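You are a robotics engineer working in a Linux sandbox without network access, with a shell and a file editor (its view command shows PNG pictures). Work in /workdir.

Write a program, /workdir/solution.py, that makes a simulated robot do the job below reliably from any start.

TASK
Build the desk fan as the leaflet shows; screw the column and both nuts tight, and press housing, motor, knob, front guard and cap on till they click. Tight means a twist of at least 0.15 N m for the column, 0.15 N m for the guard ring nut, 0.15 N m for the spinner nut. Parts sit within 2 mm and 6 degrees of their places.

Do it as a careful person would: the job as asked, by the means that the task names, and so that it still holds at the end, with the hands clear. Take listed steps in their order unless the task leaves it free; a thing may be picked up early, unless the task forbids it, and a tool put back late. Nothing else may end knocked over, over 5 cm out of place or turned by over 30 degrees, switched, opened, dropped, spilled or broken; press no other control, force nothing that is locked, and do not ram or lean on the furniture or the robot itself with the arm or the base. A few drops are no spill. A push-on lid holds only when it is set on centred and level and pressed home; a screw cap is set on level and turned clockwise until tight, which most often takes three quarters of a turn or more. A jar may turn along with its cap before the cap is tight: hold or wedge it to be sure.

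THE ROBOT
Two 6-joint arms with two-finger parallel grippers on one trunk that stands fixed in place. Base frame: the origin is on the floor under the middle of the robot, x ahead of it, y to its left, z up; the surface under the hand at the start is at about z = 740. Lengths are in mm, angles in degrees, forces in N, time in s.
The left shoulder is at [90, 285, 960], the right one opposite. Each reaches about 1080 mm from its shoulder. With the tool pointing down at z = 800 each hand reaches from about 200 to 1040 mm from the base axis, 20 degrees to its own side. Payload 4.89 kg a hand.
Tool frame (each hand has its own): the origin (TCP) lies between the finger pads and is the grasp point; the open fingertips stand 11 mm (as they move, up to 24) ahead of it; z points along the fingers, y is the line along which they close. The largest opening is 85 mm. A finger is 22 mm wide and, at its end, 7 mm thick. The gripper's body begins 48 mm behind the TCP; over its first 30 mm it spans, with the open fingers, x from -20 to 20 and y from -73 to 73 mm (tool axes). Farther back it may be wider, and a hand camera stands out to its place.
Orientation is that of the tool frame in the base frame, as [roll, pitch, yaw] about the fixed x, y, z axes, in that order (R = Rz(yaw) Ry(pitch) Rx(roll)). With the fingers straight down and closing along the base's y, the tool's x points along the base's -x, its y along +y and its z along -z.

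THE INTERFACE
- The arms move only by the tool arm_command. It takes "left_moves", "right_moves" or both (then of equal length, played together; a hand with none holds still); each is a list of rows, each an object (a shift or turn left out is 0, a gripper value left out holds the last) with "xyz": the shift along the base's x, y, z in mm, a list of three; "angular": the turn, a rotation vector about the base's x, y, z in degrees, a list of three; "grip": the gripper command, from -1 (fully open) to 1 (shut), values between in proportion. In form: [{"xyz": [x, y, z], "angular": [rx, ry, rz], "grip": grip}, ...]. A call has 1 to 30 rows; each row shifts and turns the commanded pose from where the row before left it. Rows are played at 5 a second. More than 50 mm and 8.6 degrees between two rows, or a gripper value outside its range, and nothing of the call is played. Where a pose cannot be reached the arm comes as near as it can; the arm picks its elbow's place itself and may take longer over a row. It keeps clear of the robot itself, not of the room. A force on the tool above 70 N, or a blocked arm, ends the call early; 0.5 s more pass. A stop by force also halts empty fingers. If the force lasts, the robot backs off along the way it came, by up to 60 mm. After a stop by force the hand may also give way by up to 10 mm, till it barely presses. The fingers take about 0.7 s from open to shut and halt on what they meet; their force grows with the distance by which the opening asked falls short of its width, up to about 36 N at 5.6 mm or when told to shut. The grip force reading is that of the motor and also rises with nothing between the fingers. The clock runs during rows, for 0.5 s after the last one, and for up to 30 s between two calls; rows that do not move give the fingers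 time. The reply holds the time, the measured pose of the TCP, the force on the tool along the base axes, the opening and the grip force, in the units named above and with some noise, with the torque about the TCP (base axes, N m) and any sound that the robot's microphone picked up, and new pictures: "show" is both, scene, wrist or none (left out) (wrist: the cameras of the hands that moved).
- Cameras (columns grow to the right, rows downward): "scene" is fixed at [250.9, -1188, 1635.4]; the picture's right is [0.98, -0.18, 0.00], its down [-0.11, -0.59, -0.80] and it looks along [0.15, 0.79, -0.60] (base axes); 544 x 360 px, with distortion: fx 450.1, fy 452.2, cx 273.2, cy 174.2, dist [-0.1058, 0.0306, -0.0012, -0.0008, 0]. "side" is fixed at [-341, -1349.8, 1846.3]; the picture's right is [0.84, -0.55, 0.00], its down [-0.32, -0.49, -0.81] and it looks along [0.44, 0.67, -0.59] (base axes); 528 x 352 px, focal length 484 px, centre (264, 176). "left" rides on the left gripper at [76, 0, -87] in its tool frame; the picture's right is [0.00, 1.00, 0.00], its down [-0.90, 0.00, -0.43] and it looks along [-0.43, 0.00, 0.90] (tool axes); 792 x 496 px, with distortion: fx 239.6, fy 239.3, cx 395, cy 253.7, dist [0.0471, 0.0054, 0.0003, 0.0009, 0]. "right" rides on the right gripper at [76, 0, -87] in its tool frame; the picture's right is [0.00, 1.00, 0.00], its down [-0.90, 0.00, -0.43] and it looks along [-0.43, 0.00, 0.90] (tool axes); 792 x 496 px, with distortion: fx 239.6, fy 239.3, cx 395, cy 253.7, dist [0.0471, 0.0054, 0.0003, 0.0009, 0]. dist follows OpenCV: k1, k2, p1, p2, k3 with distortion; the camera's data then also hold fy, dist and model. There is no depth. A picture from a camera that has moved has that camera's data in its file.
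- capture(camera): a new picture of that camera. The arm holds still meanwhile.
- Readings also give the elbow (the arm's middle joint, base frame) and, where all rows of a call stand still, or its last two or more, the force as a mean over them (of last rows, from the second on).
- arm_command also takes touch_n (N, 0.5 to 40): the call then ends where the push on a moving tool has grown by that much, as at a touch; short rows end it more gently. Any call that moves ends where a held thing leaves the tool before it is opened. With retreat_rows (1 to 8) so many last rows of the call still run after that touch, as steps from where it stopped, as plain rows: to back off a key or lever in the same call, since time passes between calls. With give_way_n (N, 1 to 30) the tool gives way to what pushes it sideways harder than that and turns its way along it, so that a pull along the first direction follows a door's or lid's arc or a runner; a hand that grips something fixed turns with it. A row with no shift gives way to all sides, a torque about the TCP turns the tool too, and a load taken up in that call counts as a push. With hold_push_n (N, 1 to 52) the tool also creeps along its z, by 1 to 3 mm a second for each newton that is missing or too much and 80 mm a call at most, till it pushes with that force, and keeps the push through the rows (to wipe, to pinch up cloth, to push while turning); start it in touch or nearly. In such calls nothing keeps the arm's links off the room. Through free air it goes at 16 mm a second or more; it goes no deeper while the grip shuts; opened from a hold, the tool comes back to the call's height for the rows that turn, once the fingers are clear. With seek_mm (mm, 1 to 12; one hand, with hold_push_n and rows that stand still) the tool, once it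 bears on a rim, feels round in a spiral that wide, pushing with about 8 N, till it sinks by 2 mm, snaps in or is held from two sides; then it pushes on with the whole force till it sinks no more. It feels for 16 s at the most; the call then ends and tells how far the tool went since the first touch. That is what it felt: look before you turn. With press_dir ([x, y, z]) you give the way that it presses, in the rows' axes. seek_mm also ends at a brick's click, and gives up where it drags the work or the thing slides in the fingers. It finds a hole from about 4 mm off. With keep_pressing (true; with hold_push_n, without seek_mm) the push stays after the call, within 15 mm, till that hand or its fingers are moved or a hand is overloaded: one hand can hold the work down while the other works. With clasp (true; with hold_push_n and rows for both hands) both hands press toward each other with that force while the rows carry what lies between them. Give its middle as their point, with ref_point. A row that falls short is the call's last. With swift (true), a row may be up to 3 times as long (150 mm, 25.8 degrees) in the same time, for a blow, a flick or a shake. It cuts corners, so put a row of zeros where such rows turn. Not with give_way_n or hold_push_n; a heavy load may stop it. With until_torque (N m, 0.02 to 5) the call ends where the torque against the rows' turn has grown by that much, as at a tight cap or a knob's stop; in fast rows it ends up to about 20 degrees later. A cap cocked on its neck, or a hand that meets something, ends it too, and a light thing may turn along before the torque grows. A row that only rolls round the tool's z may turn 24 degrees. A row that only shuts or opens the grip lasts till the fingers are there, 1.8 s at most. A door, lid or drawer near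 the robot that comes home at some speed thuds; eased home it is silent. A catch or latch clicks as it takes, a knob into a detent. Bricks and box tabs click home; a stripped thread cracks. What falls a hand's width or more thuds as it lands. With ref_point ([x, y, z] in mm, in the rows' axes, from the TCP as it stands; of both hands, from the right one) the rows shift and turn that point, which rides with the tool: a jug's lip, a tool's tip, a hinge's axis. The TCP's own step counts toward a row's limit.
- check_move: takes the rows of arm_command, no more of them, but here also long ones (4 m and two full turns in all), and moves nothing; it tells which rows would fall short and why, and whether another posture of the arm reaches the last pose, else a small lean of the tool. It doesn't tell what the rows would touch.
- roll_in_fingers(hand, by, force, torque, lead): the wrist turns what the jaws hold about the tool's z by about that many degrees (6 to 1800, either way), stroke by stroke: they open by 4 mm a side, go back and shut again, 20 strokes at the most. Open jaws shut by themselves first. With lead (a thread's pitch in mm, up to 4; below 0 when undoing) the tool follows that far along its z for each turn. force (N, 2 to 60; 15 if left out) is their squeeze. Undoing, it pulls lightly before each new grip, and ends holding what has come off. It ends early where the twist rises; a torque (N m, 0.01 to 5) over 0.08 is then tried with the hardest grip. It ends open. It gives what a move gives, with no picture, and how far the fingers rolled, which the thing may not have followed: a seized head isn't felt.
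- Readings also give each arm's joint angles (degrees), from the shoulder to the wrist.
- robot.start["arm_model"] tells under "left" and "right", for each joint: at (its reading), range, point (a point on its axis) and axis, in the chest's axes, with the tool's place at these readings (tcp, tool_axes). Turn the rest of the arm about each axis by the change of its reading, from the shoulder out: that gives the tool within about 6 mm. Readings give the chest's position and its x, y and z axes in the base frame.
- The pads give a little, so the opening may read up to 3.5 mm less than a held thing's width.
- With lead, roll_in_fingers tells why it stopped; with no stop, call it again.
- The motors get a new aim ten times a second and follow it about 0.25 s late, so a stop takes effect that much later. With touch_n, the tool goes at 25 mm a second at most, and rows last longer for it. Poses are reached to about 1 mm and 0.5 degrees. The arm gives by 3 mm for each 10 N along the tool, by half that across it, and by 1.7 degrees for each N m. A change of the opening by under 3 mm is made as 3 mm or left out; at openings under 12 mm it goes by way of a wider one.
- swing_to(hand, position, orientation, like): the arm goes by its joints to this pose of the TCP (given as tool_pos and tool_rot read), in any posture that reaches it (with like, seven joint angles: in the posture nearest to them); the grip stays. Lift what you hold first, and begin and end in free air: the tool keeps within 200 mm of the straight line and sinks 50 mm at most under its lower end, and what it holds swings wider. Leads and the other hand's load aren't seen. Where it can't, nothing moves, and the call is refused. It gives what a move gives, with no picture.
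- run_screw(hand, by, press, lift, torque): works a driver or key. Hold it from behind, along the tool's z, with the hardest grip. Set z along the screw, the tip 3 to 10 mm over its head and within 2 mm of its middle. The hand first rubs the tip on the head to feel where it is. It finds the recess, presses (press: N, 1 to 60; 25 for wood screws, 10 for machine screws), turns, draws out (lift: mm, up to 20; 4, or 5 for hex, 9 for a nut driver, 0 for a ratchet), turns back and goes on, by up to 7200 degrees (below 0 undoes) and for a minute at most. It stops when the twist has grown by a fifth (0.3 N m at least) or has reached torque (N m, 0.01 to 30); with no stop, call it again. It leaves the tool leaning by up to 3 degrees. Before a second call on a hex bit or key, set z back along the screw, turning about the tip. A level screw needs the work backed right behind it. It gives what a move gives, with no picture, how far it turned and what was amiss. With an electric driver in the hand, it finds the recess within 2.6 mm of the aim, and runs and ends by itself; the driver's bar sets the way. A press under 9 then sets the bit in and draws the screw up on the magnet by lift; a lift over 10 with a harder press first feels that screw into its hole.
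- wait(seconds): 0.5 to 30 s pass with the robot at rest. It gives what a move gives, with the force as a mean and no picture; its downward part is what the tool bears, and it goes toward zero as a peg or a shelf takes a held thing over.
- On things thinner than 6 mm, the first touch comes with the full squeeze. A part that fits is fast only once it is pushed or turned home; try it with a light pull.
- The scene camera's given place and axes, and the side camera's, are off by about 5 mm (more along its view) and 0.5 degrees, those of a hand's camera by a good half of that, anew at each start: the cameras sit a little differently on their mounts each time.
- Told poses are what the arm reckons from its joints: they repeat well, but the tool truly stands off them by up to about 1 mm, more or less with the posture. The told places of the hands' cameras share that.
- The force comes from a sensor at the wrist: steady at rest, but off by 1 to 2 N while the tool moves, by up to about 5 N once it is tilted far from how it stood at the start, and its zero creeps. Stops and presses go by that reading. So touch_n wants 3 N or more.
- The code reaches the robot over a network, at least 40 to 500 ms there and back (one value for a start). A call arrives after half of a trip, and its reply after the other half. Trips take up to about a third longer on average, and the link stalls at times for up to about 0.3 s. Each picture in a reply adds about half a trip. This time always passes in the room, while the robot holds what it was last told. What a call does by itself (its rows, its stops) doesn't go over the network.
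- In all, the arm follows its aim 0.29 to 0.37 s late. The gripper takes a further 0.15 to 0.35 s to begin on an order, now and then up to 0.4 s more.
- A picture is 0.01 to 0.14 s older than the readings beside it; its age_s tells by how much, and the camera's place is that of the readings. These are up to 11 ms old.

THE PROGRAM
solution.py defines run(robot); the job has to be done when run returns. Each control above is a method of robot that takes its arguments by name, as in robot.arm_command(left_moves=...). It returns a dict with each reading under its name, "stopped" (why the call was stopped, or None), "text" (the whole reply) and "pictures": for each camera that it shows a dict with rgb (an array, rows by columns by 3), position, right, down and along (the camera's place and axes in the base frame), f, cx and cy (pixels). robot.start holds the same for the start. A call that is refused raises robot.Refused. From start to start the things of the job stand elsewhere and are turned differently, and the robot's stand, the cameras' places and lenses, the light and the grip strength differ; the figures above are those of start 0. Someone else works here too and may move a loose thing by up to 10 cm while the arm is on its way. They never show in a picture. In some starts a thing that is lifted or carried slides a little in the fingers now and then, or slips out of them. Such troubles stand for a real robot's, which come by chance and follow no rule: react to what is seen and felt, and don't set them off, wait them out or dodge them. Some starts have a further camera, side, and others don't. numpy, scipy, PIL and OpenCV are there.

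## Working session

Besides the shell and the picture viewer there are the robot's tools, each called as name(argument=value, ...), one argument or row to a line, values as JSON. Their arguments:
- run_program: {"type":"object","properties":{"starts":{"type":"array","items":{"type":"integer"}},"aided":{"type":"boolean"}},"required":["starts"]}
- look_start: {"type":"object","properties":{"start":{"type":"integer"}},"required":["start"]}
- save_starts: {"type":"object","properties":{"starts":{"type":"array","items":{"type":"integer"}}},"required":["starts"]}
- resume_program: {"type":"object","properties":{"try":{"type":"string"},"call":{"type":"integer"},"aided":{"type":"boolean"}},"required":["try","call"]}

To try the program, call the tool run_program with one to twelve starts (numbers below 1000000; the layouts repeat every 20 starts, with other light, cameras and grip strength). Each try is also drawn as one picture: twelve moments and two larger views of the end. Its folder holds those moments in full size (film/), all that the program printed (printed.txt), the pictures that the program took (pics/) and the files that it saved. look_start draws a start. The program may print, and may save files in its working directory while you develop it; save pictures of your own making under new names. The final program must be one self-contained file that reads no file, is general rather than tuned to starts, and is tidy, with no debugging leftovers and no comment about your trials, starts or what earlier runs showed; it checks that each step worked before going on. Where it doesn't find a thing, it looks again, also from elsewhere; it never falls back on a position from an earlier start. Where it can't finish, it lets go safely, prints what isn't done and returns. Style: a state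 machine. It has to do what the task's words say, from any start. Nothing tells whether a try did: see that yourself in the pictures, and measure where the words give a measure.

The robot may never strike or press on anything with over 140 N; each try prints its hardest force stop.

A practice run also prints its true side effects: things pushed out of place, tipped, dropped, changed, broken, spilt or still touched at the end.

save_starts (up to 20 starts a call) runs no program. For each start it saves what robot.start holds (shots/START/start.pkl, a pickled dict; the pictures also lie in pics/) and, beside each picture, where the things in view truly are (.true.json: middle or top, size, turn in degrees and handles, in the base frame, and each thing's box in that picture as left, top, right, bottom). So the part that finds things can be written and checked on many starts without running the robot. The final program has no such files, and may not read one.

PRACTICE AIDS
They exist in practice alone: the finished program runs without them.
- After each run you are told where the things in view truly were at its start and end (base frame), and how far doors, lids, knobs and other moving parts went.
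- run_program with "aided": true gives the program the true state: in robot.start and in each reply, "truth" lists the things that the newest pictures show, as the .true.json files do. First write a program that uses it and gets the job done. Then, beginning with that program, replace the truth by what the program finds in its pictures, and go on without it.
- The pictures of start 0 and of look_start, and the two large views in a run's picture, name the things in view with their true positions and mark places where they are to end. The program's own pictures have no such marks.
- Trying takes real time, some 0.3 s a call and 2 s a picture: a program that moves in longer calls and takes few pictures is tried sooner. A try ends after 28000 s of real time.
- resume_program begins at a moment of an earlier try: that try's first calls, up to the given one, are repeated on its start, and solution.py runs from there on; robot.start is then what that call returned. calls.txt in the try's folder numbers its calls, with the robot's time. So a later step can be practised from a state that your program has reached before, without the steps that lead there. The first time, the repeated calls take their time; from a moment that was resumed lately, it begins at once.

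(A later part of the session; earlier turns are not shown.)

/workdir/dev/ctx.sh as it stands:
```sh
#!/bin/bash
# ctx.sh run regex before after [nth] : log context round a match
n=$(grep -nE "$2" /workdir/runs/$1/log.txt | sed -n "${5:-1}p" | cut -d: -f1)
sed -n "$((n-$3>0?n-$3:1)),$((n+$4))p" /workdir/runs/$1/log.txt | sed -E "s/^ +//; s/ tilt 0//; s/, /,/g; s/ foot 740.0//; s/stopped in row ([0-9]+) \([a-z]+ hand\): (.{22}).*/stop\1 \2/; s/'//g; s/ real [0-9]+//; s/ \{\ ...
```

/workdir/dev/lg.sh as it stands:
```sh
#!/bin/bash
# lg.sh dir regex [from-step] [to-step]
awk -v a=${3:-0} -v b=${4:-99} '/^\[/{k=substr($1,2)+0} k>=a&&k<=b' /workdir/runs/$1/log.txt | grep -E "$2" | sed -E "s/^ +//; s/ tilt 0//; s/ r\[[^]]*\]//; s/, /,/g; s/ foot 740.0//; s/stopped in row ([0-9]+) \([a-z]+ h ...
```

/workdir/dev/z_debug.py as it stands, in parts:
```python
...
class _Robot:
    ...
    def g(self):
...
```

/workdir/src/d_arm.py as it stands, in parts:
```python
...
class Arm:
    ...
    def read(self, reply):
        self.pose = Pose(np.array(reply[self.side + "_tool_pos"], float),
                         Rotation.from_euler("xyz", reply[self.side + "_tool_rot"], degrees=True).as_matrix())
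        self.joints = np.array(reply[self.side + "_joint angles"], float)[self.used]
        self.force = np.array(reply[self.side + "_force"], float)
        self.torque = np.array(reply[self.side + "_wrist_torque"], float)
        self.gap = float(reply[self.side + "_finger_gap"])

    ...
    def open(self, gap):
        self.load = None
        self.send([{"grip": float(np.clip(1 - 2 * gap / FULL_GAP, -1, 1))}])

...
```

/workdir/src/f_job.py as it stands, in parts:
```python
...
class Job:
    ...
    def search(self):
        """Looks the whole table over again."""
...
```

run_program(
  starts=[6,7,8,12,14,17,18,19],
  aided=true,
)

```text
start 6: the program ran to its end; ended at 943 s after 427 calls; force stops 0; side effects: none; picture: runs/031_start6/film.png
truly, at the start (base frame, mm): desk fan base middle [718.0, -30.0, 769.0], turned -86.0 degrees; ballast weight middle [573.0, -5.0, 751.0], turned 53.0 degrees; ballast weight middle [643.0, 144.0, 751.0], turned 36.0 degrees; battery pack middle [666.0, 69.0, 751.0], turned -4.0 degrees; speed switch middle [636.0, 301.0, 759.0], turned -144.0 degrees; base cover middle [813.0, 152.0, 755.0], turned -71.0 degrees; rear guard middle [818.0, 344.0, 760.0], turned -86.0 degrees; propeller middle [816.0, -213.0, 752.0], turned 98.0 degrees; column middle [626.0, 235.0, 773.0], turned -50.0 degrees; speed knob middle [866.0, -12.0, 747.0], turned -53.0 degrees; motor housing middle [598.0, -82.0, 770.0], turned -108.0 degrees; desk fan motor middle [576.0, -218.0, 754.0], turned -69.0 degrees; guard ring nut middle [650.0, -258.0, 746.0], turned -115.0 degrees; spinner nut middle [653.0, -362.0, 749.0], turned -68.0 degrees; front guard middle [834.0, -391.0, 767.0], turned -95.0 degrees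; hub cap middle [836.0, -101.0, 747.0], turned -68.0 degrees
truly, at the end (base frame, mm): desk fan base middle [718.0, -29.0, 769.0], turned -86.0 degrees; ballast weight middle [721.0, -61.0, 755.0], turned -86.0 degrees; ballast weight middle [722.0, -61.0, 777.0], turned -86.0 degrees; battery pack middle [666.0, 69.0, 751.0], turned -4.0 degrees; speed switch middle [636.0, 301.0, 759.0], turned -144.0 degrees; base cover middle [813.0, 152.0, 755.0], turned -71.0 degrees; rear guard middle [818.0, 344.0, 760.0], turned -86.0 degrees; propeller middle [816.0, -213.0, 752.0], turned 98.0 degrees; column middle [626.0, 235.0, 773.0], turned -50.0 degrees; speed knob middle [866.0, -12.0, 747.0], turned -53.0 degrees; motor housing middle [598.0, -82.0, 770.0], turned -108.0 degrees; desk fan motor middle [576.0, -218.0, 754.0], turned -69.0 degrees; guard ring nut middle [650.0, -258.0, 746.0], turned -115.0 degrees; spinner nut middle [653.0, -362.0, 749.0], turned -68.0 degrees; front guard middle [834.0, -391.0, 767.0], turned -95.0 degrees; hub cap middle [836.0, -101.0, 747.0], turned -68.0 degrees
carry: the ballast weight was dropped
carry: something is in the way
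carry: the ballast weight was dropped
carry: something is in the way
carry: something is in the way
carry: something is in the way
carry: something is in the way
carry: something is in the way
carry: something is in the way
carry: something is in the way
not fitted: ballast weight, ballast weight, speed switch, battery pack, base cover, speed knob, column, motor housing, motor, rear guard, guard ring nut, propeller, spinner nut, front guard, hub cap

start 7: the program ran to its end; ended at 1219 s after 506 calls; force stops 0; side effects: none; picture: runs/031_start7/film.png
truly, at the start (base frame, mm): desk fan base middle [607.0, 19.0, 769.0], turned -130.0 degrees; ballast weight middle [609.0, 305.0, 751.0], turned 65.0 degrees; ballast weight middle [599.0, 411.0, 751.0], turned 179.0 degrees; battery pack middle [824.0, 428.0, 751.0], turned 111.0 degrees; speed switch middle [675.0, 137.0, 759.0], turned 148.0 degrees; base cover middle [821.0, 109.0, 755.0], turned -90.0 degrees; rear guard middle [814.0, 311.0, 760.0], turned -90.0 degrees; propeller middle [789.0, -189.0, 752.0], turned -178.0 degrees; column middle [678.0, 398.0, 754.0], turned 177.0 degrees; speed knob middle [872.0, 10.0, 747.0], turned 2.0 degrees; motor housing middle [635.0, -117.0, 770.0], turned -102.0 degrees; desk fan motor middle [621.0, -249.0, 778.0], turned -115.0 degrees; guard ring nut middle [683.0, -263.0, 746.0], turned -90.0 degrees; spinner nut middle [642.0, -377.0, 749.0], turned 138.0 degrees; front guard middle [879.0, -358.0, 767.0], turned -71.0 degrees; hub cap middle [759.0, -82.0, 747.0], turned 38.0 degrees
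truly, at the end (base frame, mm): desk fan base middle [608.0, 19.0, 769.0], turned -130.0 degrees; ballast weight middle [629.0, 44.0, 755.0], turned 50.0 degrees; ballast weight middle [588.0, -5.0, 755.0], turned 50.0 degrees; battery pack middle [676.0, 63.0, 755.0], turned -163.0 degrees; speed switch middle [580.0, 43.0, 763.0], turned -130.0 degrees; base cover middle [821.0, 109.0, 755.0], turned -90.0 degrees; rear guard middle [814.0, 311.0, 760.0], turned -90.0 degrees; propeller middle [789.0, -189.0, 752.0], turned -178.0 degrees; column middle [678.0, 398.0, 754.0], turned 177.0 degrees; speed knob middle [872.0, 10.0, 747.0], turned 2.0 degrees; motor housing middle [611.0, -199.0, 770.0], turned -102.0 degrees; desk fan motor middle [621.0, -249.0, 778.0], turned -115.0 degrees; guard ring nut middle [683.0, -263.0, 746.0], turned -90.0 degrees; spinner nut middle [642.0, -377.0, 749.0], turned 138.0 degrees; front guard middle [879.0, -358.0, 767.0], turned -71.0 degrees; hub cap middle [759.0, -82.0, 747.0], turned 38.0 degrees
carry: the battery pack was dropped
choose: the battery pack cannot be taken as it lies
choose: the battery pack cannot be taken as it lies
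choose: the battery pack cannot be taken as it lies
choose: the battery pack cannot be taken as it lies
choose: the battery pack cannot be taken as it lies
choose: the battery pack cannot be taken as it lies
choose: the battery pack cannot be taken as it lies
choose: the battery pack cannot be taken as it lies
choose: the battery pack cannot be taken as it lies
not fitted: battery pack, base cover, speed knob, column, motor housing, motor, rear guard, guard ring nut, propeller, spinner nut, front guard, hub cap

start 8: the program ran to its end; ended at 2977 s after 1129 calls; force stops 0; side effects: df housing on the floor; picture: runs/031_start8/film.png
truly, at the start (base frame, mm): desk fan base middle [745.0, 35.0, 769.0], turned -90.0 degrees; ballast weight middle [628.0, 190.0, 751.0], turned -100.0 degrees; ballast weight middle [640.0, 138.0, 751.0], turned -94.0 degrees; battery pack middle [651.0, 338.0, 751.0], turned 93.0 degrees; speed switch middle [567.0, 149.0, 759.0], turned -32.0 degrees; base cover middle [810.0, 196.0, 755.0], turned -97.0 degrees; rear guard middle [789.0, 388.0, 760.0], turned 177.0 degrees; propeller middle [832.0, -143.0, 752.0], turned 117.0 degrees; column middle [652.0, 399.0, 773.0], turned -91.0 degrees; speed knob middle [845.0, 64.0, 747.0], turned -97.0 degrees; motor housing middle [621.0, 26.0, 770.0], turned 116.0 degrees; desk fan motor middle [688.0, -166.0, 778.0], turned -90.0 degrees; guard ring nut middle [661.0, -261.0, 746.0], turned -66.0 degrees; spinner nut middle [600.0, -350.0, 749.0], turned -61.0 degrees; front guard middle [802.0, -322.0, 767.0], turned -78.0 degrees; hub cap middle [870.0, -7.0, 747.0], turned -142.0 degrees
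truly, at the end (base frame, mm): desk fan base middle [747.0, 34.0, 769.0], turned -91.0 degrees; ballast weight middle [747.0, 65.0, 755.0], turned -91.0 degrees; ballast weight middle [747.0, 1.0, 755.0], turned 89.0 degrees; battery pack middle [779.0, 33.0, 755.0], turned 89.0 degrees; speed switch middle [711.0, 33.0, 763.0], turned 90.0 degrees; base cover middle [747.0, 33.0, 769.0], turned -90.0 degrees; rear guard middle [789.0, 388.0, 760.0], turned 177.0 degrees; propeller middle [832.0, -143.0, 752.0], turned 117.0 degrees; column middle [747.0, 34.0, 817.0], turned 155.0 degrees; speed knob middle [711.0, 33.0, 782.0], turned -137.0 degrees; motor housing middle [581.0, 81.0, 23.0], turned 100.0 degrees; desk fan motor middle [688.0, -166.0, 778.0], turned -90.0 degrees; guard ring nut middle [661.0, -261.0, 746.0], turned -66.0 degrees; spinner nut middle [600.0, -350.0, 749.0], turned -61.0 degrees; front guard middle [802.0, -322.0, 767.0], turned -78.0 degrees; hub cap middle [870.0, -7.0, 747.0], turned -142.0 degrees
carry: the battery pack was dropped
choose: the battery pack cannot be taken as it lies
carry: the battery pack was dropped
carry: the battery pack slipped out of the fingers
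carry: the column was dropped
carry: the column was dropped
carry: the motor housing was dropped
study: the motor housing is not to be found
study: the motor housing is not to be found
study: the motor housing is not to be found
study: the motor housing is not to be found
study: the motor housing is not to be found
study: the motor housing is not to be found
study: the motor housing is not to be found
study: the motor housing is not to be found
study: the motor housing is not to be found
not fitted: motor housing, motor, rear guard, guard ring nut, propeller, spinner nut, front guard, hub cap

start 12: the program ran to its end; ended at 2680 s after 1198 calls; force stops 0; side effects: none; picture: runs/031_start12/film.png
truly, at the start (base frame, mm): desk fan base middle [598.0, 48.0, 769.0], turned -3.0 degrees; ballast weight middle [570.0, 209.0, 751.0], turned 95.0 degrees; ballast weight middle [517.0, 308.0, 751.0], turned -73.0 degrees; battery pack middle [621.0, 343.0, 751.0], turned -75.0 degrees; speed switch middle [494.0, 79.0, 759.0], turned 150.0 degrees; base cover middle [762.0, 143.0, 755.0], turned -168.0 degrees; rear guard middle [758.0, 357.0, 760.0], turned -103.0 degrees; propeller middle [702.0, -192.0, 752.0], turned 138.0 degrees; column middle [513.0, 376.0, 773.0], turned -111.0 degrees; speed knob middle [693.0, -1.0, 747.0], turned -102.0 degrees; motor housing middle [538.0, -150.0, 770.0], turned 95.0 degrees; desk fan motor middle [534.0, -255.0, 778.0], turned -109.0 degrees; guard ring nut middle [540.0, -337.0, 746.0], turned -74.0 degrees; spinner nut middle [459.0, -270.0, 749.0], turned -99.0 degrees; front guard middle [761.0, -381.0, 767.0], turned -107.0 degrees; hub cap middle [786.0, -62.0, 747.0], turned 60.0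 degrees
truly, at the end (base frame, mm): desk fan base middle [599.0, 46.0, 769.0], turned -3.0 degrees; ballast weight middle [631.0, 44.0, 755.0], turned -3.0 degrees; ballast weight middle [568.0, 48.0, 755.0], turned -3.0 degrees; battery pack middle [602.0, 80.0, 755.0], turned -3.0 degrees; speed switch middle [598.0, 10.0, 763.0], turned -3.0 degrees; base cover middle [600.0, 47.0, 769.0], turned -3.0 degrees; rear guard middle [600.0, 47.0, 904.0], turned -132.0 degrees; propeller middle [598.0, 45.0, 925.0], turned 168.0 degrees; column middle [599.0, 46.0, 817.0], turned -156.0 degrees; speed knob middle [598.0, 10.0, 782.0], turned -30.0 degrees; motor housing middle [599.0, 46.0, 869.0], turned 105.0 degrees; desk fan motor middle [599.0, 46.0, 910.0], turned -85.0 degrees; guard ring nut middle [599.0, 46.0, 893.0], turned -48.0 degrees; spinner nut middle [562.0, 52.0, 898.0], turned 167.0 degrees; front guard middle [761.0, -381.0, 767.0], turned -107.0 degrees; hub cap middle [786.0, -62.0, 747.0], turned 60.0 degrees
pick: the fingers did not close on the ballast weight
carry: the propeller was dropped
carry: the spinner nut was dropped
choose: the spinner nut cannot be taken as it lies
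choose: the spinner nut cannot be taken as it lies
study: the spinner nut is not to be found
study: the spinner nut is not to be found
choose: the spinner nut cannot be taken as it lies
choose: the spinner nut cannot be taken as it lies
choose: the spinner nut cannot be taken as it lies
choose: the spinner nut cannot be taken as it lies
choose: the spinner nut cannot be taken as it lies
not fitted: spinner nut, front guard, hub cap

start 14: the program ran to its end; ended at 1788 s after 854 calls; force stops 0; side effects: none; picture: runs/031_start14/film.png
truly, at the start (base frame, mm): desk fan base middle [615.0, -38.0, 769.0], turned -90.0 degrees; ballast weight middle [541.0, 136.0, 751.0], turned 119.0 degrees; ballast weight middle [472.0, 358.0, 751.0], turned 160.0 degrees; battery pack middle [484.0, 74.0, 751.0], turned 31.0 degrees; speed switch middle [629.0, 253.0, 759.0], turned -134.0 degrees; base cover middle [667.0, 135.0, 755.0], turned 156.0 degrees; rear guard middle [750.0, 331.0, 760.0], turned -86.0 degrees; propeller middle [672.0, -186.0, 752.0], turned -14.0 degrees; column middle [603.0, 309.0, 754.0], turned -175.0 degrees; speed knob middle [804.0, 61.0, 747.0], turned -39.0 degrees; motor housing middle [479.0, -79.0, 770.0], turned -76.0 degrees; desk fan motor middle [468.0, -158.0, 778.0], turned -121.0 degrees; guard ring nut middle [515.0, -233.0, 746.0], turned -86.0 degrees; spinner nut middle [546.0, -411.0, 749.0], turned -125.0 degrees; front guard middle [746.0, -359.0, 767.0], turned -82.0 degrees; hub cap middle [719.0, 8.0, 747.0], turned -81.0 degrees
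truly, at the end (base frame, mm): desk fan base middle [615.0, -38.0, 769.0], turned -90.0 degrees; ballast weight middle [615.0, -7.0, 755.0], turned 90.0 degrees; ballast weight middle [614.0, -70.0, 755.0], turned -90.0 degrees; battery pack middle [648.0, -39.0, 755.0], turned -91.0 degrees; speed switch middle [579.0, -38.0, 763.0], turned 0.0 degrees; base cover middle [615.0, -38.0, 769.0], turned -91.0 degrees; rear guard middle [614.0, -39.0, 904.0], turned -142.0 degrees; propeller middle [616.0, -37.0, 924.0], turned -15.0 degrees; column middle [615.0, -38.0, 817.0], turned -141.0 degrees; speed knob middle [579.0, -38.0, 782.0], turned 17.0 degrees; motor housing middle [615.0, -38.0, 869.0], turned -80.0 degrees; desk fan motor middle [615.0, -38.0, 910.0], turned -112.0 degrees; guard ring nut middle [615.0, -38.0, 893.0], turned -82.0 degrees; spinner nut middle [615.0, -38.0, 945.0], turned -112.0 degrees; front guard middle [614.0, -39.0, 945.0], turned -52.0 degrees; hub cap middle [614.0, -39.0, 970.0], turned -100.0 degrees
carry: the ballast weight was dropped
carry: the ballast weight was dropped
move_aside: the ballast weight was dropped
carry: the base cover was dropped
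carry: the rear guard was dropped
carry: the guard ring nut was dropped
carry: the guard ring nut was dropped
move_aside: the guard ring nut was dropped
verify: the propeller does not show in its seat
carry: the hub cap was dropped
the fan is built

start 17: the program ran to its end; ended at 3157 s after 1270 calls; force stops 0; side effects: none; picture: runs/031_start17/film.png
truly, at the start (base frame, mm): desk fan base middle [675.0, -11.0, 769.0], turned -77.0 degrees; ballast weight middle [532.0, -22.0, 751.0], turned 90.0 degrees; ballast weight middle [532.0, 199.0, 751.0], turned -69.0 degrees; battery pack middle [544.0, 362.0, 751.0], turned 47.0 degrees; speed switch middle [630.0, 301.0, 759.0], turned -152.0 degrees; base cover middle [741.0, 159.0, 755.0], turned -91.0 degrees; rear guard middle [826.0, 354.0, 760.0], turned -66.0 degrees; propeller middle [721.0, -178.0, 752.0], turned -30.0 degrees; column middle [606.0, 358.0, 773.0], turned -53.0 degrees; speed knob middle [780.0, 38.0, 747.0], turned 114.0 degrees; motor housing middle [540.0, -98.0, 770.0], turned -113.0 degrees; desk fan motor middle [591.0, -232.0, 754.0], turned 138.0 degrees; guard ring nut middle [551.0, -331.0, 746.0], turned -83.0 degrees; spinner nut middle [601.0, -407.0, 749.0], turned -114.0 degrees; front guard middle [765.0, -364.0, 767.0], turned -91.0 degrees; hub cap middle [861.0, -24.0, 747.0], turned -80.0 degrees
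truly, at the end (base frame, mm): desk fan base middle [680.0, -14.0, 769.0], turned -77.0 degrees; ballast weight middle [687.0, -46.0, 755.0], turned -77.0 degrees; ballast weight middle [673.0, 18.0, 755.0], turned -77.0 degrees; battery pack middle [713.0, -7.0, 755.0], turned -77.0 degrees; speed switch middle [645.0, -22.0, 763.0], turned 13.0 degrees; base cover middle [680.0, -15.0, 769.0], turned -77.0 degrees; rear guard middle [681.0, -14.0, 904.0], turned -104.0 degrees; propeller middle [682.0, -13.0, 924.0], turned -26.0 degrees; column middle [680.0, -14.0, 817.0], turned 164.0 degrees; speed knob middle [645.0, -22.0, 782.0], turned 111.0 degrees; motor housing middle [680.0, -14.0, 869.0], turned -117.0 degrees; desk fan motor middle [680.0, -14.0, 910.0], turned -94.0 degrees; guard ring nut middle [680.0, -14.0, 893.0], turned 164.0 degrees; spinner nut middle [680.0, -14.0, 945.0], turned 35.0 degrees; front guard middle [762.0, -155.0, 767.0], turned -153.0 degrees; hub cap middle [861.0, -24.0, 747.0], turned -80.0 degrees
carry: the column was dropped
carry: the column was dropped
move_aside: the motor was dropped
move_aside: the motor slipped out of the fingers
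move_aside: the motor was dropped
carry: the guard ring nut was dropped
carry: the spinner nut was dropped
carry: the spinner nut was dropped
carry: the spinner nut was dropped
inspect: the front guard is not where it was
carry: the front guard was dropped
choose: the front guard cannot be taken as it lies
choose: the front guard cannot be taken as it lies
choose: the front guard cannot be taken as it lies
choose: the front guard cannot be taken as it lies
choose: the front guard cannot be taken as it lies
choose: the front guard cannot be taken as it lies
choose: the front guard cannot be taken as it lies
choose: the front guard cannot be taken as it lies
not fitted: front guard, hub cap

start 18: the program ran to its end; ended at 2207 s after 1078 calls; force stops 0; side effects: none; picture: runs/031_start18/film.png
truly, at the start (base frame, mm): desk fan base middle [542.0, 57.0, 769.0], turned -47.0 degrees; ballast weight middle [545.0, 201.0, 751.0], turned -77.0 degrees; ballast weight middle [579.0, 261.0, 751.0], turned 21.0 degrees; battery pack middle [524.0, 267.0, 751.0], turned 179.0 degrees; speed switch middle [603.0, 457.0, 759.0], turned 26.0 degrees; base cover middle [725.0, 129.0, 755.0], turned -85.0 degrees; rear guard middle [731.0, 321.0, 760.0], turned 5.0 degrees; propeller middle [704.0, -156.0, 752.0], turned 101.0 degrees; column middle [550.0, 388.0, 754.0], turned 81.0 degrees; speed knob middle [712.0, -28.0, 747.0], turned -101.0 degrees; motor housing middle [536.0, -90.0, 770.0], turned 178.0 degrees; desk fan motor middle [572.0, -222.0, 754.0], turned -84.0 degrees; guard ring nut middle [481.0, -246.0, 746.0], turned -76.0 degrees; spinner nut middle [550.0, -324.0, 749.0], turned 171.0 degrees; front guard middle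 [754.0, -369.0, 767.0], turned -78.0 degrees; hub cap middle [784.0, -23.0, 747.0], turned -169.0 degrees
truly, at the end (base frame, mm): desk fan base middle [545.0, 54.0, 769.0], turned -49.0 degrees; ballast weight middle [524.0, 78.0, 755.0], turned -49.0 degrees; ballast weight middle [566.0, 30.0, 755.0], turned -50.0 degrees; battery pack middle [570.0, 75.0, 755.0], turned 130.0 degrees; speed switch middle [518.0, 30.0, 763.0], turned 41.0 degrees; base cover middle [545.0, 53.0, 769.0], turned -49.0 degrees; rear guard middle [545.0, 53.0, 904.0], turned -56.0 degrees; propeller middle [543.0, 54.0, 924.0], turned 119.0 degrees; column middle [545.0, 54.0, 817.0], turned -166.0 degrees; speed knob middle [518.0, 30.0, 782.0], turned -77.0 degrees; motor housing middle [545.0, 54.0, 869.0], turned -107.0 degrees; desk fan motor middle [545.0, 54.0, 910.0], turned 98.0 degrees; guard ring nut middle [545.0, 54.0, 893.0], turned -71.0 degrees; spinner nut middle [545.0, 54.0, 945.0], turned 125.0 degrees; front guard middle [545.0, 53.0, 945.0], turned -34.0 degrees; hub cap middle [545.0, 53.0, 970.0], turned -154.0 degrees
carry: the speed switch was dropped
move_aside: the speed switch slipped out of the fingers
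move_aside: the speed switch was dropped
carry: the motor housing was dropped
pick: the fingers did not close on the motor housing
carry: the motor housing was dropped
insert: the rear guard does not go into its seat
carry: the rear guard was dropped
carry: the spinner nut was dropped
the fan is built

start 19: the program ran to its end; ended at 1292 s after 607 calls; force stops 0; side effects: none; picture: runs/031_start19/film.png
truly, at the start (base frame, mm): desk fan base middle [547.0, 24.0, 769.0], turned 159.0 degrees; ballast weight middle [503.0, 241.0, 751.0], turned 5.0 degrees; ballast weight middle [600.0, 234.0, 751.0], turned 144.0 degrees; battery pack middle [629.0, 364.0, 751.0], turned 109.0 degrees; speed switch middle [549.0, 229.0, 759.0], turned 15.0 degrees; base cover middle [739.0, 146.0, 755.0], turned -67.0 degrees; rear guard middle [754.0, 361.0, 760.0], turned -94.0 degrees; propeller middle [693.0, -226.0, 752.0], turned -83.0 degrees; column middle [560.0, 340.0, 754.0], turned 19.0 degrees; speed knob middle [807.0, -1.0, 747.0], turned -80.0 degrees; motor housing middle [526.0, -136.0, 770.0], turned -71.0 degrees; desk fan motor middle [558.0, -244.0, 754.0], turned 19.0 degrees; guard ring nut middle [566.0, -323.0, 746.0], turned -95.0 degrees; spinner nut middle [556.0, -394.0, 749.0], turned -80.0 degrees; front guard middle [699.0, -405.0, 767.0], turned -85.0 degrees; hub cap middle [744.0, -89.0, 747.0], turned 94.0 degrees
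truly, at the end (base frame, mm): desk fan base middle [546.0, 21.0, 769.0], turned 160.0 degrees; ballast weight middle [515.0, 33.0, 755.0], turned 160.0 degrees; ballast weight middle [575.0, 10.0, 755.0], turned -20.0 degrees; battery pack middle [534.0, -10.0, 755.0], turned -19.0 degrees; speed switch middle [558.0, 55.0, 763.0], turned -20.0 degrees; base cover middle [546.0, 21.0, 769.0], turned 160.0 degrees; rear guard middle [546.0, 22.0, 904.0], turned -137.0 degrees; propeller middle [548.0, 21.0, 924.0], turned -74.0 degrees; column middle [546.0, 21.0, 817.0], turned -152.0 degrees; speed knob middle [558.0, 55.0, 782.0], turned -99.0 degrees; motor housing middle [546.0, 21.0, 869.0], turned -65.0 degrees; desk fan motor middle [546.0, 21.0, 910.0], turned 149.0 degrees; guard ring nut middle [546.0, 21.0, 893.0], turned -63.0 degrees; spinner nut middle [546.0, 21.0, 945.0], turned -68.0 degrees; front guard middle [546.0, 22.0, 945.0], turned -46.0 degrees; hub cap middle [546.0, 22.0, 970.0], turned 104.0 degrees
carry: the front guard was dropped
the fan is built
```

```bash
cd /workdir/dev; python3 st.py 031 | sed -E 's/(!choose:[^!]*){3,}/!choose… /; s/(!study:[^!]*){3,}/!study… /; s/(!carry:something[^!]*){3,}/!inway… /'
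```

```text
031_start12 [12] finish c1197 t2672 real |  [1] !pick:id not close on the weight t0  [11] D122 t0  [12] D220 none none SEARCH none none t85z146s.39E342/t168 t81z146s.33E342/t168 none !choose:cannot be taken as it lies SEARCH none none none t87z146s.42E341/t168 none !choose:cannot be taken as it lies SEARCH none none none none !study:ner nut is not to be found SEARCH none none none none !study:ner nut is not to be found SEAR
031_start14 [15] finish c853 t1783 real  |  [0] D12 t0 t0  [1] D31 t88 aside0 D-6 t0  [4] D70 t20 aside0 t0  [9] D219 t0 t0  [10] D193 t0 t0 D175 t1z153 aside0 D47 t0  [11] !verify: does not show in its seat t2z172  [14] D48 t0
031_start17 [13] finish c1269 t3146 real |  [6] D29 t0 D46 t93 t90 aside0 t0  [8] D28 t88 aside0 !move_aside:slipped out of the fingers t91 aside0 D27 t88 aside0 t0  [10] D196 t0s.67 t0 aside0 t0  [12] D14 t0 t0 D160 t0 aside0 t0 D159 t179 aside89 t180 aside89 t179 aside89 t87 aside0 t0  [13] !inspect: guard is not where it was t0 t0 D226 t178E7/t180 t179 !choose… 
031_start18 [15] finish c1076 t2198 real |  [2] D65 t84z4s.62E7/t0 t97z4s.66E10/t0 SEARCH t82z4E7/t0 aside0 !move_aside:slipped out of the fingers t88 aside0 D-6 t0  [7] D91 t72 t71 aside0 t0 !pick:d not close on the housing t0 t0 D122 t1z100  [9] !insert: does not go into its seat t0 D210 t3z144s.47 t0z144s.65 t2z144s.44 SEARCH t0z144  [12] D198 none none SEARCH t90 aside89 t87 aside0 t0
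031_start19 [15] finish c606 t1288 real  |  [13] D200 t0z179
031_start6 [0] finish c424 t936 real 90 |  [0] D38 t53z4s.47E11/t0 t90z4s.49E4/t0 SEARCH t19z4s.47E15/t0 t0 !inway… 
031_start7 [3] finish c504 t1206 real 1 |  [3] D31 t39 t39 !choose… 
031_start8 [7] finish c1127 t2963 real  |  [3] D70 t0 t0 !choose:cannot be taken as it lies SEARCH t0 D27 t0 !carry:slipped out of the fingers t87 t90 aside89 t89 aside0 t0  [6] D46 t0 t0 D46 t91 t91 aside0 t0  [7] D122 none none SEARCH none none none !study… !s
```

```bash
cd /workdir/dev; python3 - <<'E'
import re,glob
for f in sorted(glob.glob('/workdir/runs/0[23][0-9]*/log.txt')):
    L=open(f).read().split('\n'); tilt=''
    for i,l in enumerate(L):
        m=re.search(r'pick c\d+ t(\d+).* tilt (\d+)',l)
        if m: tilt=m[2]
        m=re.match(r'\[(\d+)\] (\w+) c\d+ t(\d+)',l)
        if m: cur=m
        if 'SETBACK' in l and 'slipped' in l:
            c=re.search(r'(\d+)x .*? p\[.*?, .*?, (.*?)\].* g([\d.]+)(?:.*row (\d+))?',L[i-1]); t=re.search(r' t(\d+)',L[i+1])
            print(f.split('/')[-2].replace('_start','s'),cur[1],cur[2][:6],'tilt',tilt,c and f"row {c[4]}/{c[1]} z{float(c[2])-740:.0f} g{c[3]}",'dt',t and int(t[1])-int(cur[3]),end=' | ')
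E
echo; W=135 ./ctx.sh 031_start18 'does not go into' 14 0; ./lg.sh 031_start14 'locate fan' 11 11 | tail -3
```

```text
021s1 3 carry tilt 0 row 20/27 z81 g0.0 dt 5 | 021s1 3 carry tilt 0 row 5/5 z80 g0.0 dt 7 | 022s2 3 carry tilt 0 row 11/28 z100 g0.0 dt 3 | 022s4 1 carry tilt 0 row 6/10 z73 g0.0 dt 2 | 023s1 8 pick tilt 0 row 9/19 z69 g5.6 dt 10 | 025s1 8 carry tilt 0 row 6/10 z202 g0.0 dt 2 | 025s1 13 carry tilt 0 row 6/17 z80 g0.0 dt 2 | 025s4 9 carry tilt 0 row 7/13 z192 g0.0 dt 2 | 025s4 9 insert tilt 0 row 4/4 z169 g0.0 dt 26 | 025s9 1 carry tilt 0 row 6/16 z46 g40.6 dt 2 | 025s9 13 recove tilt 0 row 10/15 z172 g0.0 dt 5 | 030s10 1 move_a tilt 14 row 6/11 z72 g9.2 dt 2 | 030s11 1 move_a tilt 14 row 5/11 z63 g0.0 dt 1 | 030s11 4 carry tilt 0 row 5/8 z93 g0.0 dt 2 | 030s4 14 move_a tilt 14 row 10/11 z40 g15.6 dt 3 | 031s17 8 move_a tilt 38 row 9/15 z54 g0.0 dt 3 | 031s18 2 move_a tilt 38 None dt 9 | 031s8 3 carry tilt 0 row 16/21 z93 g0.0 dt 5 | 
c653 l 1x p[729.3,390.3,792.5] F[-0.7,-1.0,1.0] g6.7
[9] carry c654 t1322 
c656 l 10x {touch_n: 5} p[581.4,114.8,966.7] F[-0.5,-0.9,0.7] g6.7
[9] insert c657 t1330 
c658 l 11x {touch_n: 4} p[581.1,115.3,947.8] F[-0.1,-0.7,0.1] g6.7 stop9 the force on the tool 
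v187 slide -1.6 gap 6.7 err [-0.4,1.0,-3.3] tyaw -26.0 tilt 4 foot 892.0
c661 l 5x {touch_n: 4} p[581.6,115.0,946.9] F[-0.4,-0.8,0.3] g6.7 stop3 the force on the tool 
v188 slide -2.0 gap 6.7 err [-0.5,0.7,-5.1] tyaw -26.0 tilt 5 foot 891.0
c664 l 5x {touch_n: 4} p[581.6,114.6,946.9] F[-0.2,-0.4,0.6] g6.7 stop3 the force on the tool 
v189 slide -2.0 gap 6.7 err [-0.1,0.5,-5.2] tyaw -27.0 tilt 6 foot 890.0
c667 l 5x {touch_n: 4} p[582.0,115.0,946.6] F[0.2,-0.6,0.4] g6.7 stop3 the force on the tool 
v190 slide -0.8 gap 6.7 err [-0.2,0.6,-5.3] tyaw -26.0 tilt 6 foot 889.0
c670 l 5x {touch_n: 4} p[582.1,115.0,946.1] F[0.2,-0.3,0.6] g6.7 stop3 the force on the tool 
v191 slide -2.0 gap 6.7 err [-0.1,0.7,-6.9] tyaw -27.0 tilt 7 foot 888.0
SETBACK the rear guard does not go into its seat
v165 locate fan ok at [612.5,-38.8] yaw -0.1 moved 1.5 sup 0.73 sight 0.92 col 1.00/0.00 err [-1.5,0.2,75.0] tyaw -90.0
v169 locate fan ok at [611.8,-39.1] yaw 0.0 moved 0.8 sup 0.66 sight 0.88 col 0.81/0.00 err [-2.2,-0.1,75.0] tyaw -90.0
```

```bash
cd /workdir; ls; wc -l src/*.py; ls dev; ls runs | tail -20; cat dev/build.sh
```

```text
__pycache__
dev
pics
runs
shots
solution.py
src
start0
   103 src/a_geometry.py
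   342 src/b_parts.py
   451 src/c_vision.py
   229 src/c_whereabouts.py
   209 src/d_arm.py
   333 src/e_plan.py
   522 src/f_job.py
  2189 total
build.sh
c.py
cam.py
cs.py
ctx.sh
e1.py
e10.py
e11.py
e12.py
e13.py
e14.py
e15.py
e16.py
e17.py
e2.py
e3.py
e4.py
e5.py
e6.py
e7.py
e8.py
e9.py
ed.py
fp.py
fv.py
h_drops.py
h_inj.py
h_rg.py
hs.py
ih.py
ih2.py
inj.sh
kd.py
kin.py
lay.py
lg.sh
lib0.py
lib1.py
lib2.py
lt.py
m2.py
meas.py
mos.py
off.py
p.py
pl.py
rb.py
rg.py
rl.py
s1.py
sheet.py
sl.py
slides.py
src_v1
st.py
sum.sh
sv.py
t.py
t2.py
z_debug.py
026_start2
027_start2
028_start2
029_start2
030_start10
030_start11
030_start13
030_start15
030_start16
030_start4
030_start5
030_start9
031_start12
031_start14
031_start17
031_start18
031_start19
031_start6
031_start7
031_start8
#!/bin/bash
# build.sh [final | state.pkl]
cd /workdir; cat src/[a-y]_*.py > solution.py
if [ "$1" != final ]; then
  python3 - "$1" <<'P' >> solution.py
import re,sys
s=open('/workdir/src/f_job.py').read(); s=s[s.index('# -- states'):]
print('_STATES=',re.findall(r'def (\w+)\(self\):',s)); print('_RESUME=',repr(sys.argv[1] and '/workdir/'+sys.argv[1]))
P
  cat dev/z_debug.py >> solution.py
fi
python3 -m py_compile solution.py
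```

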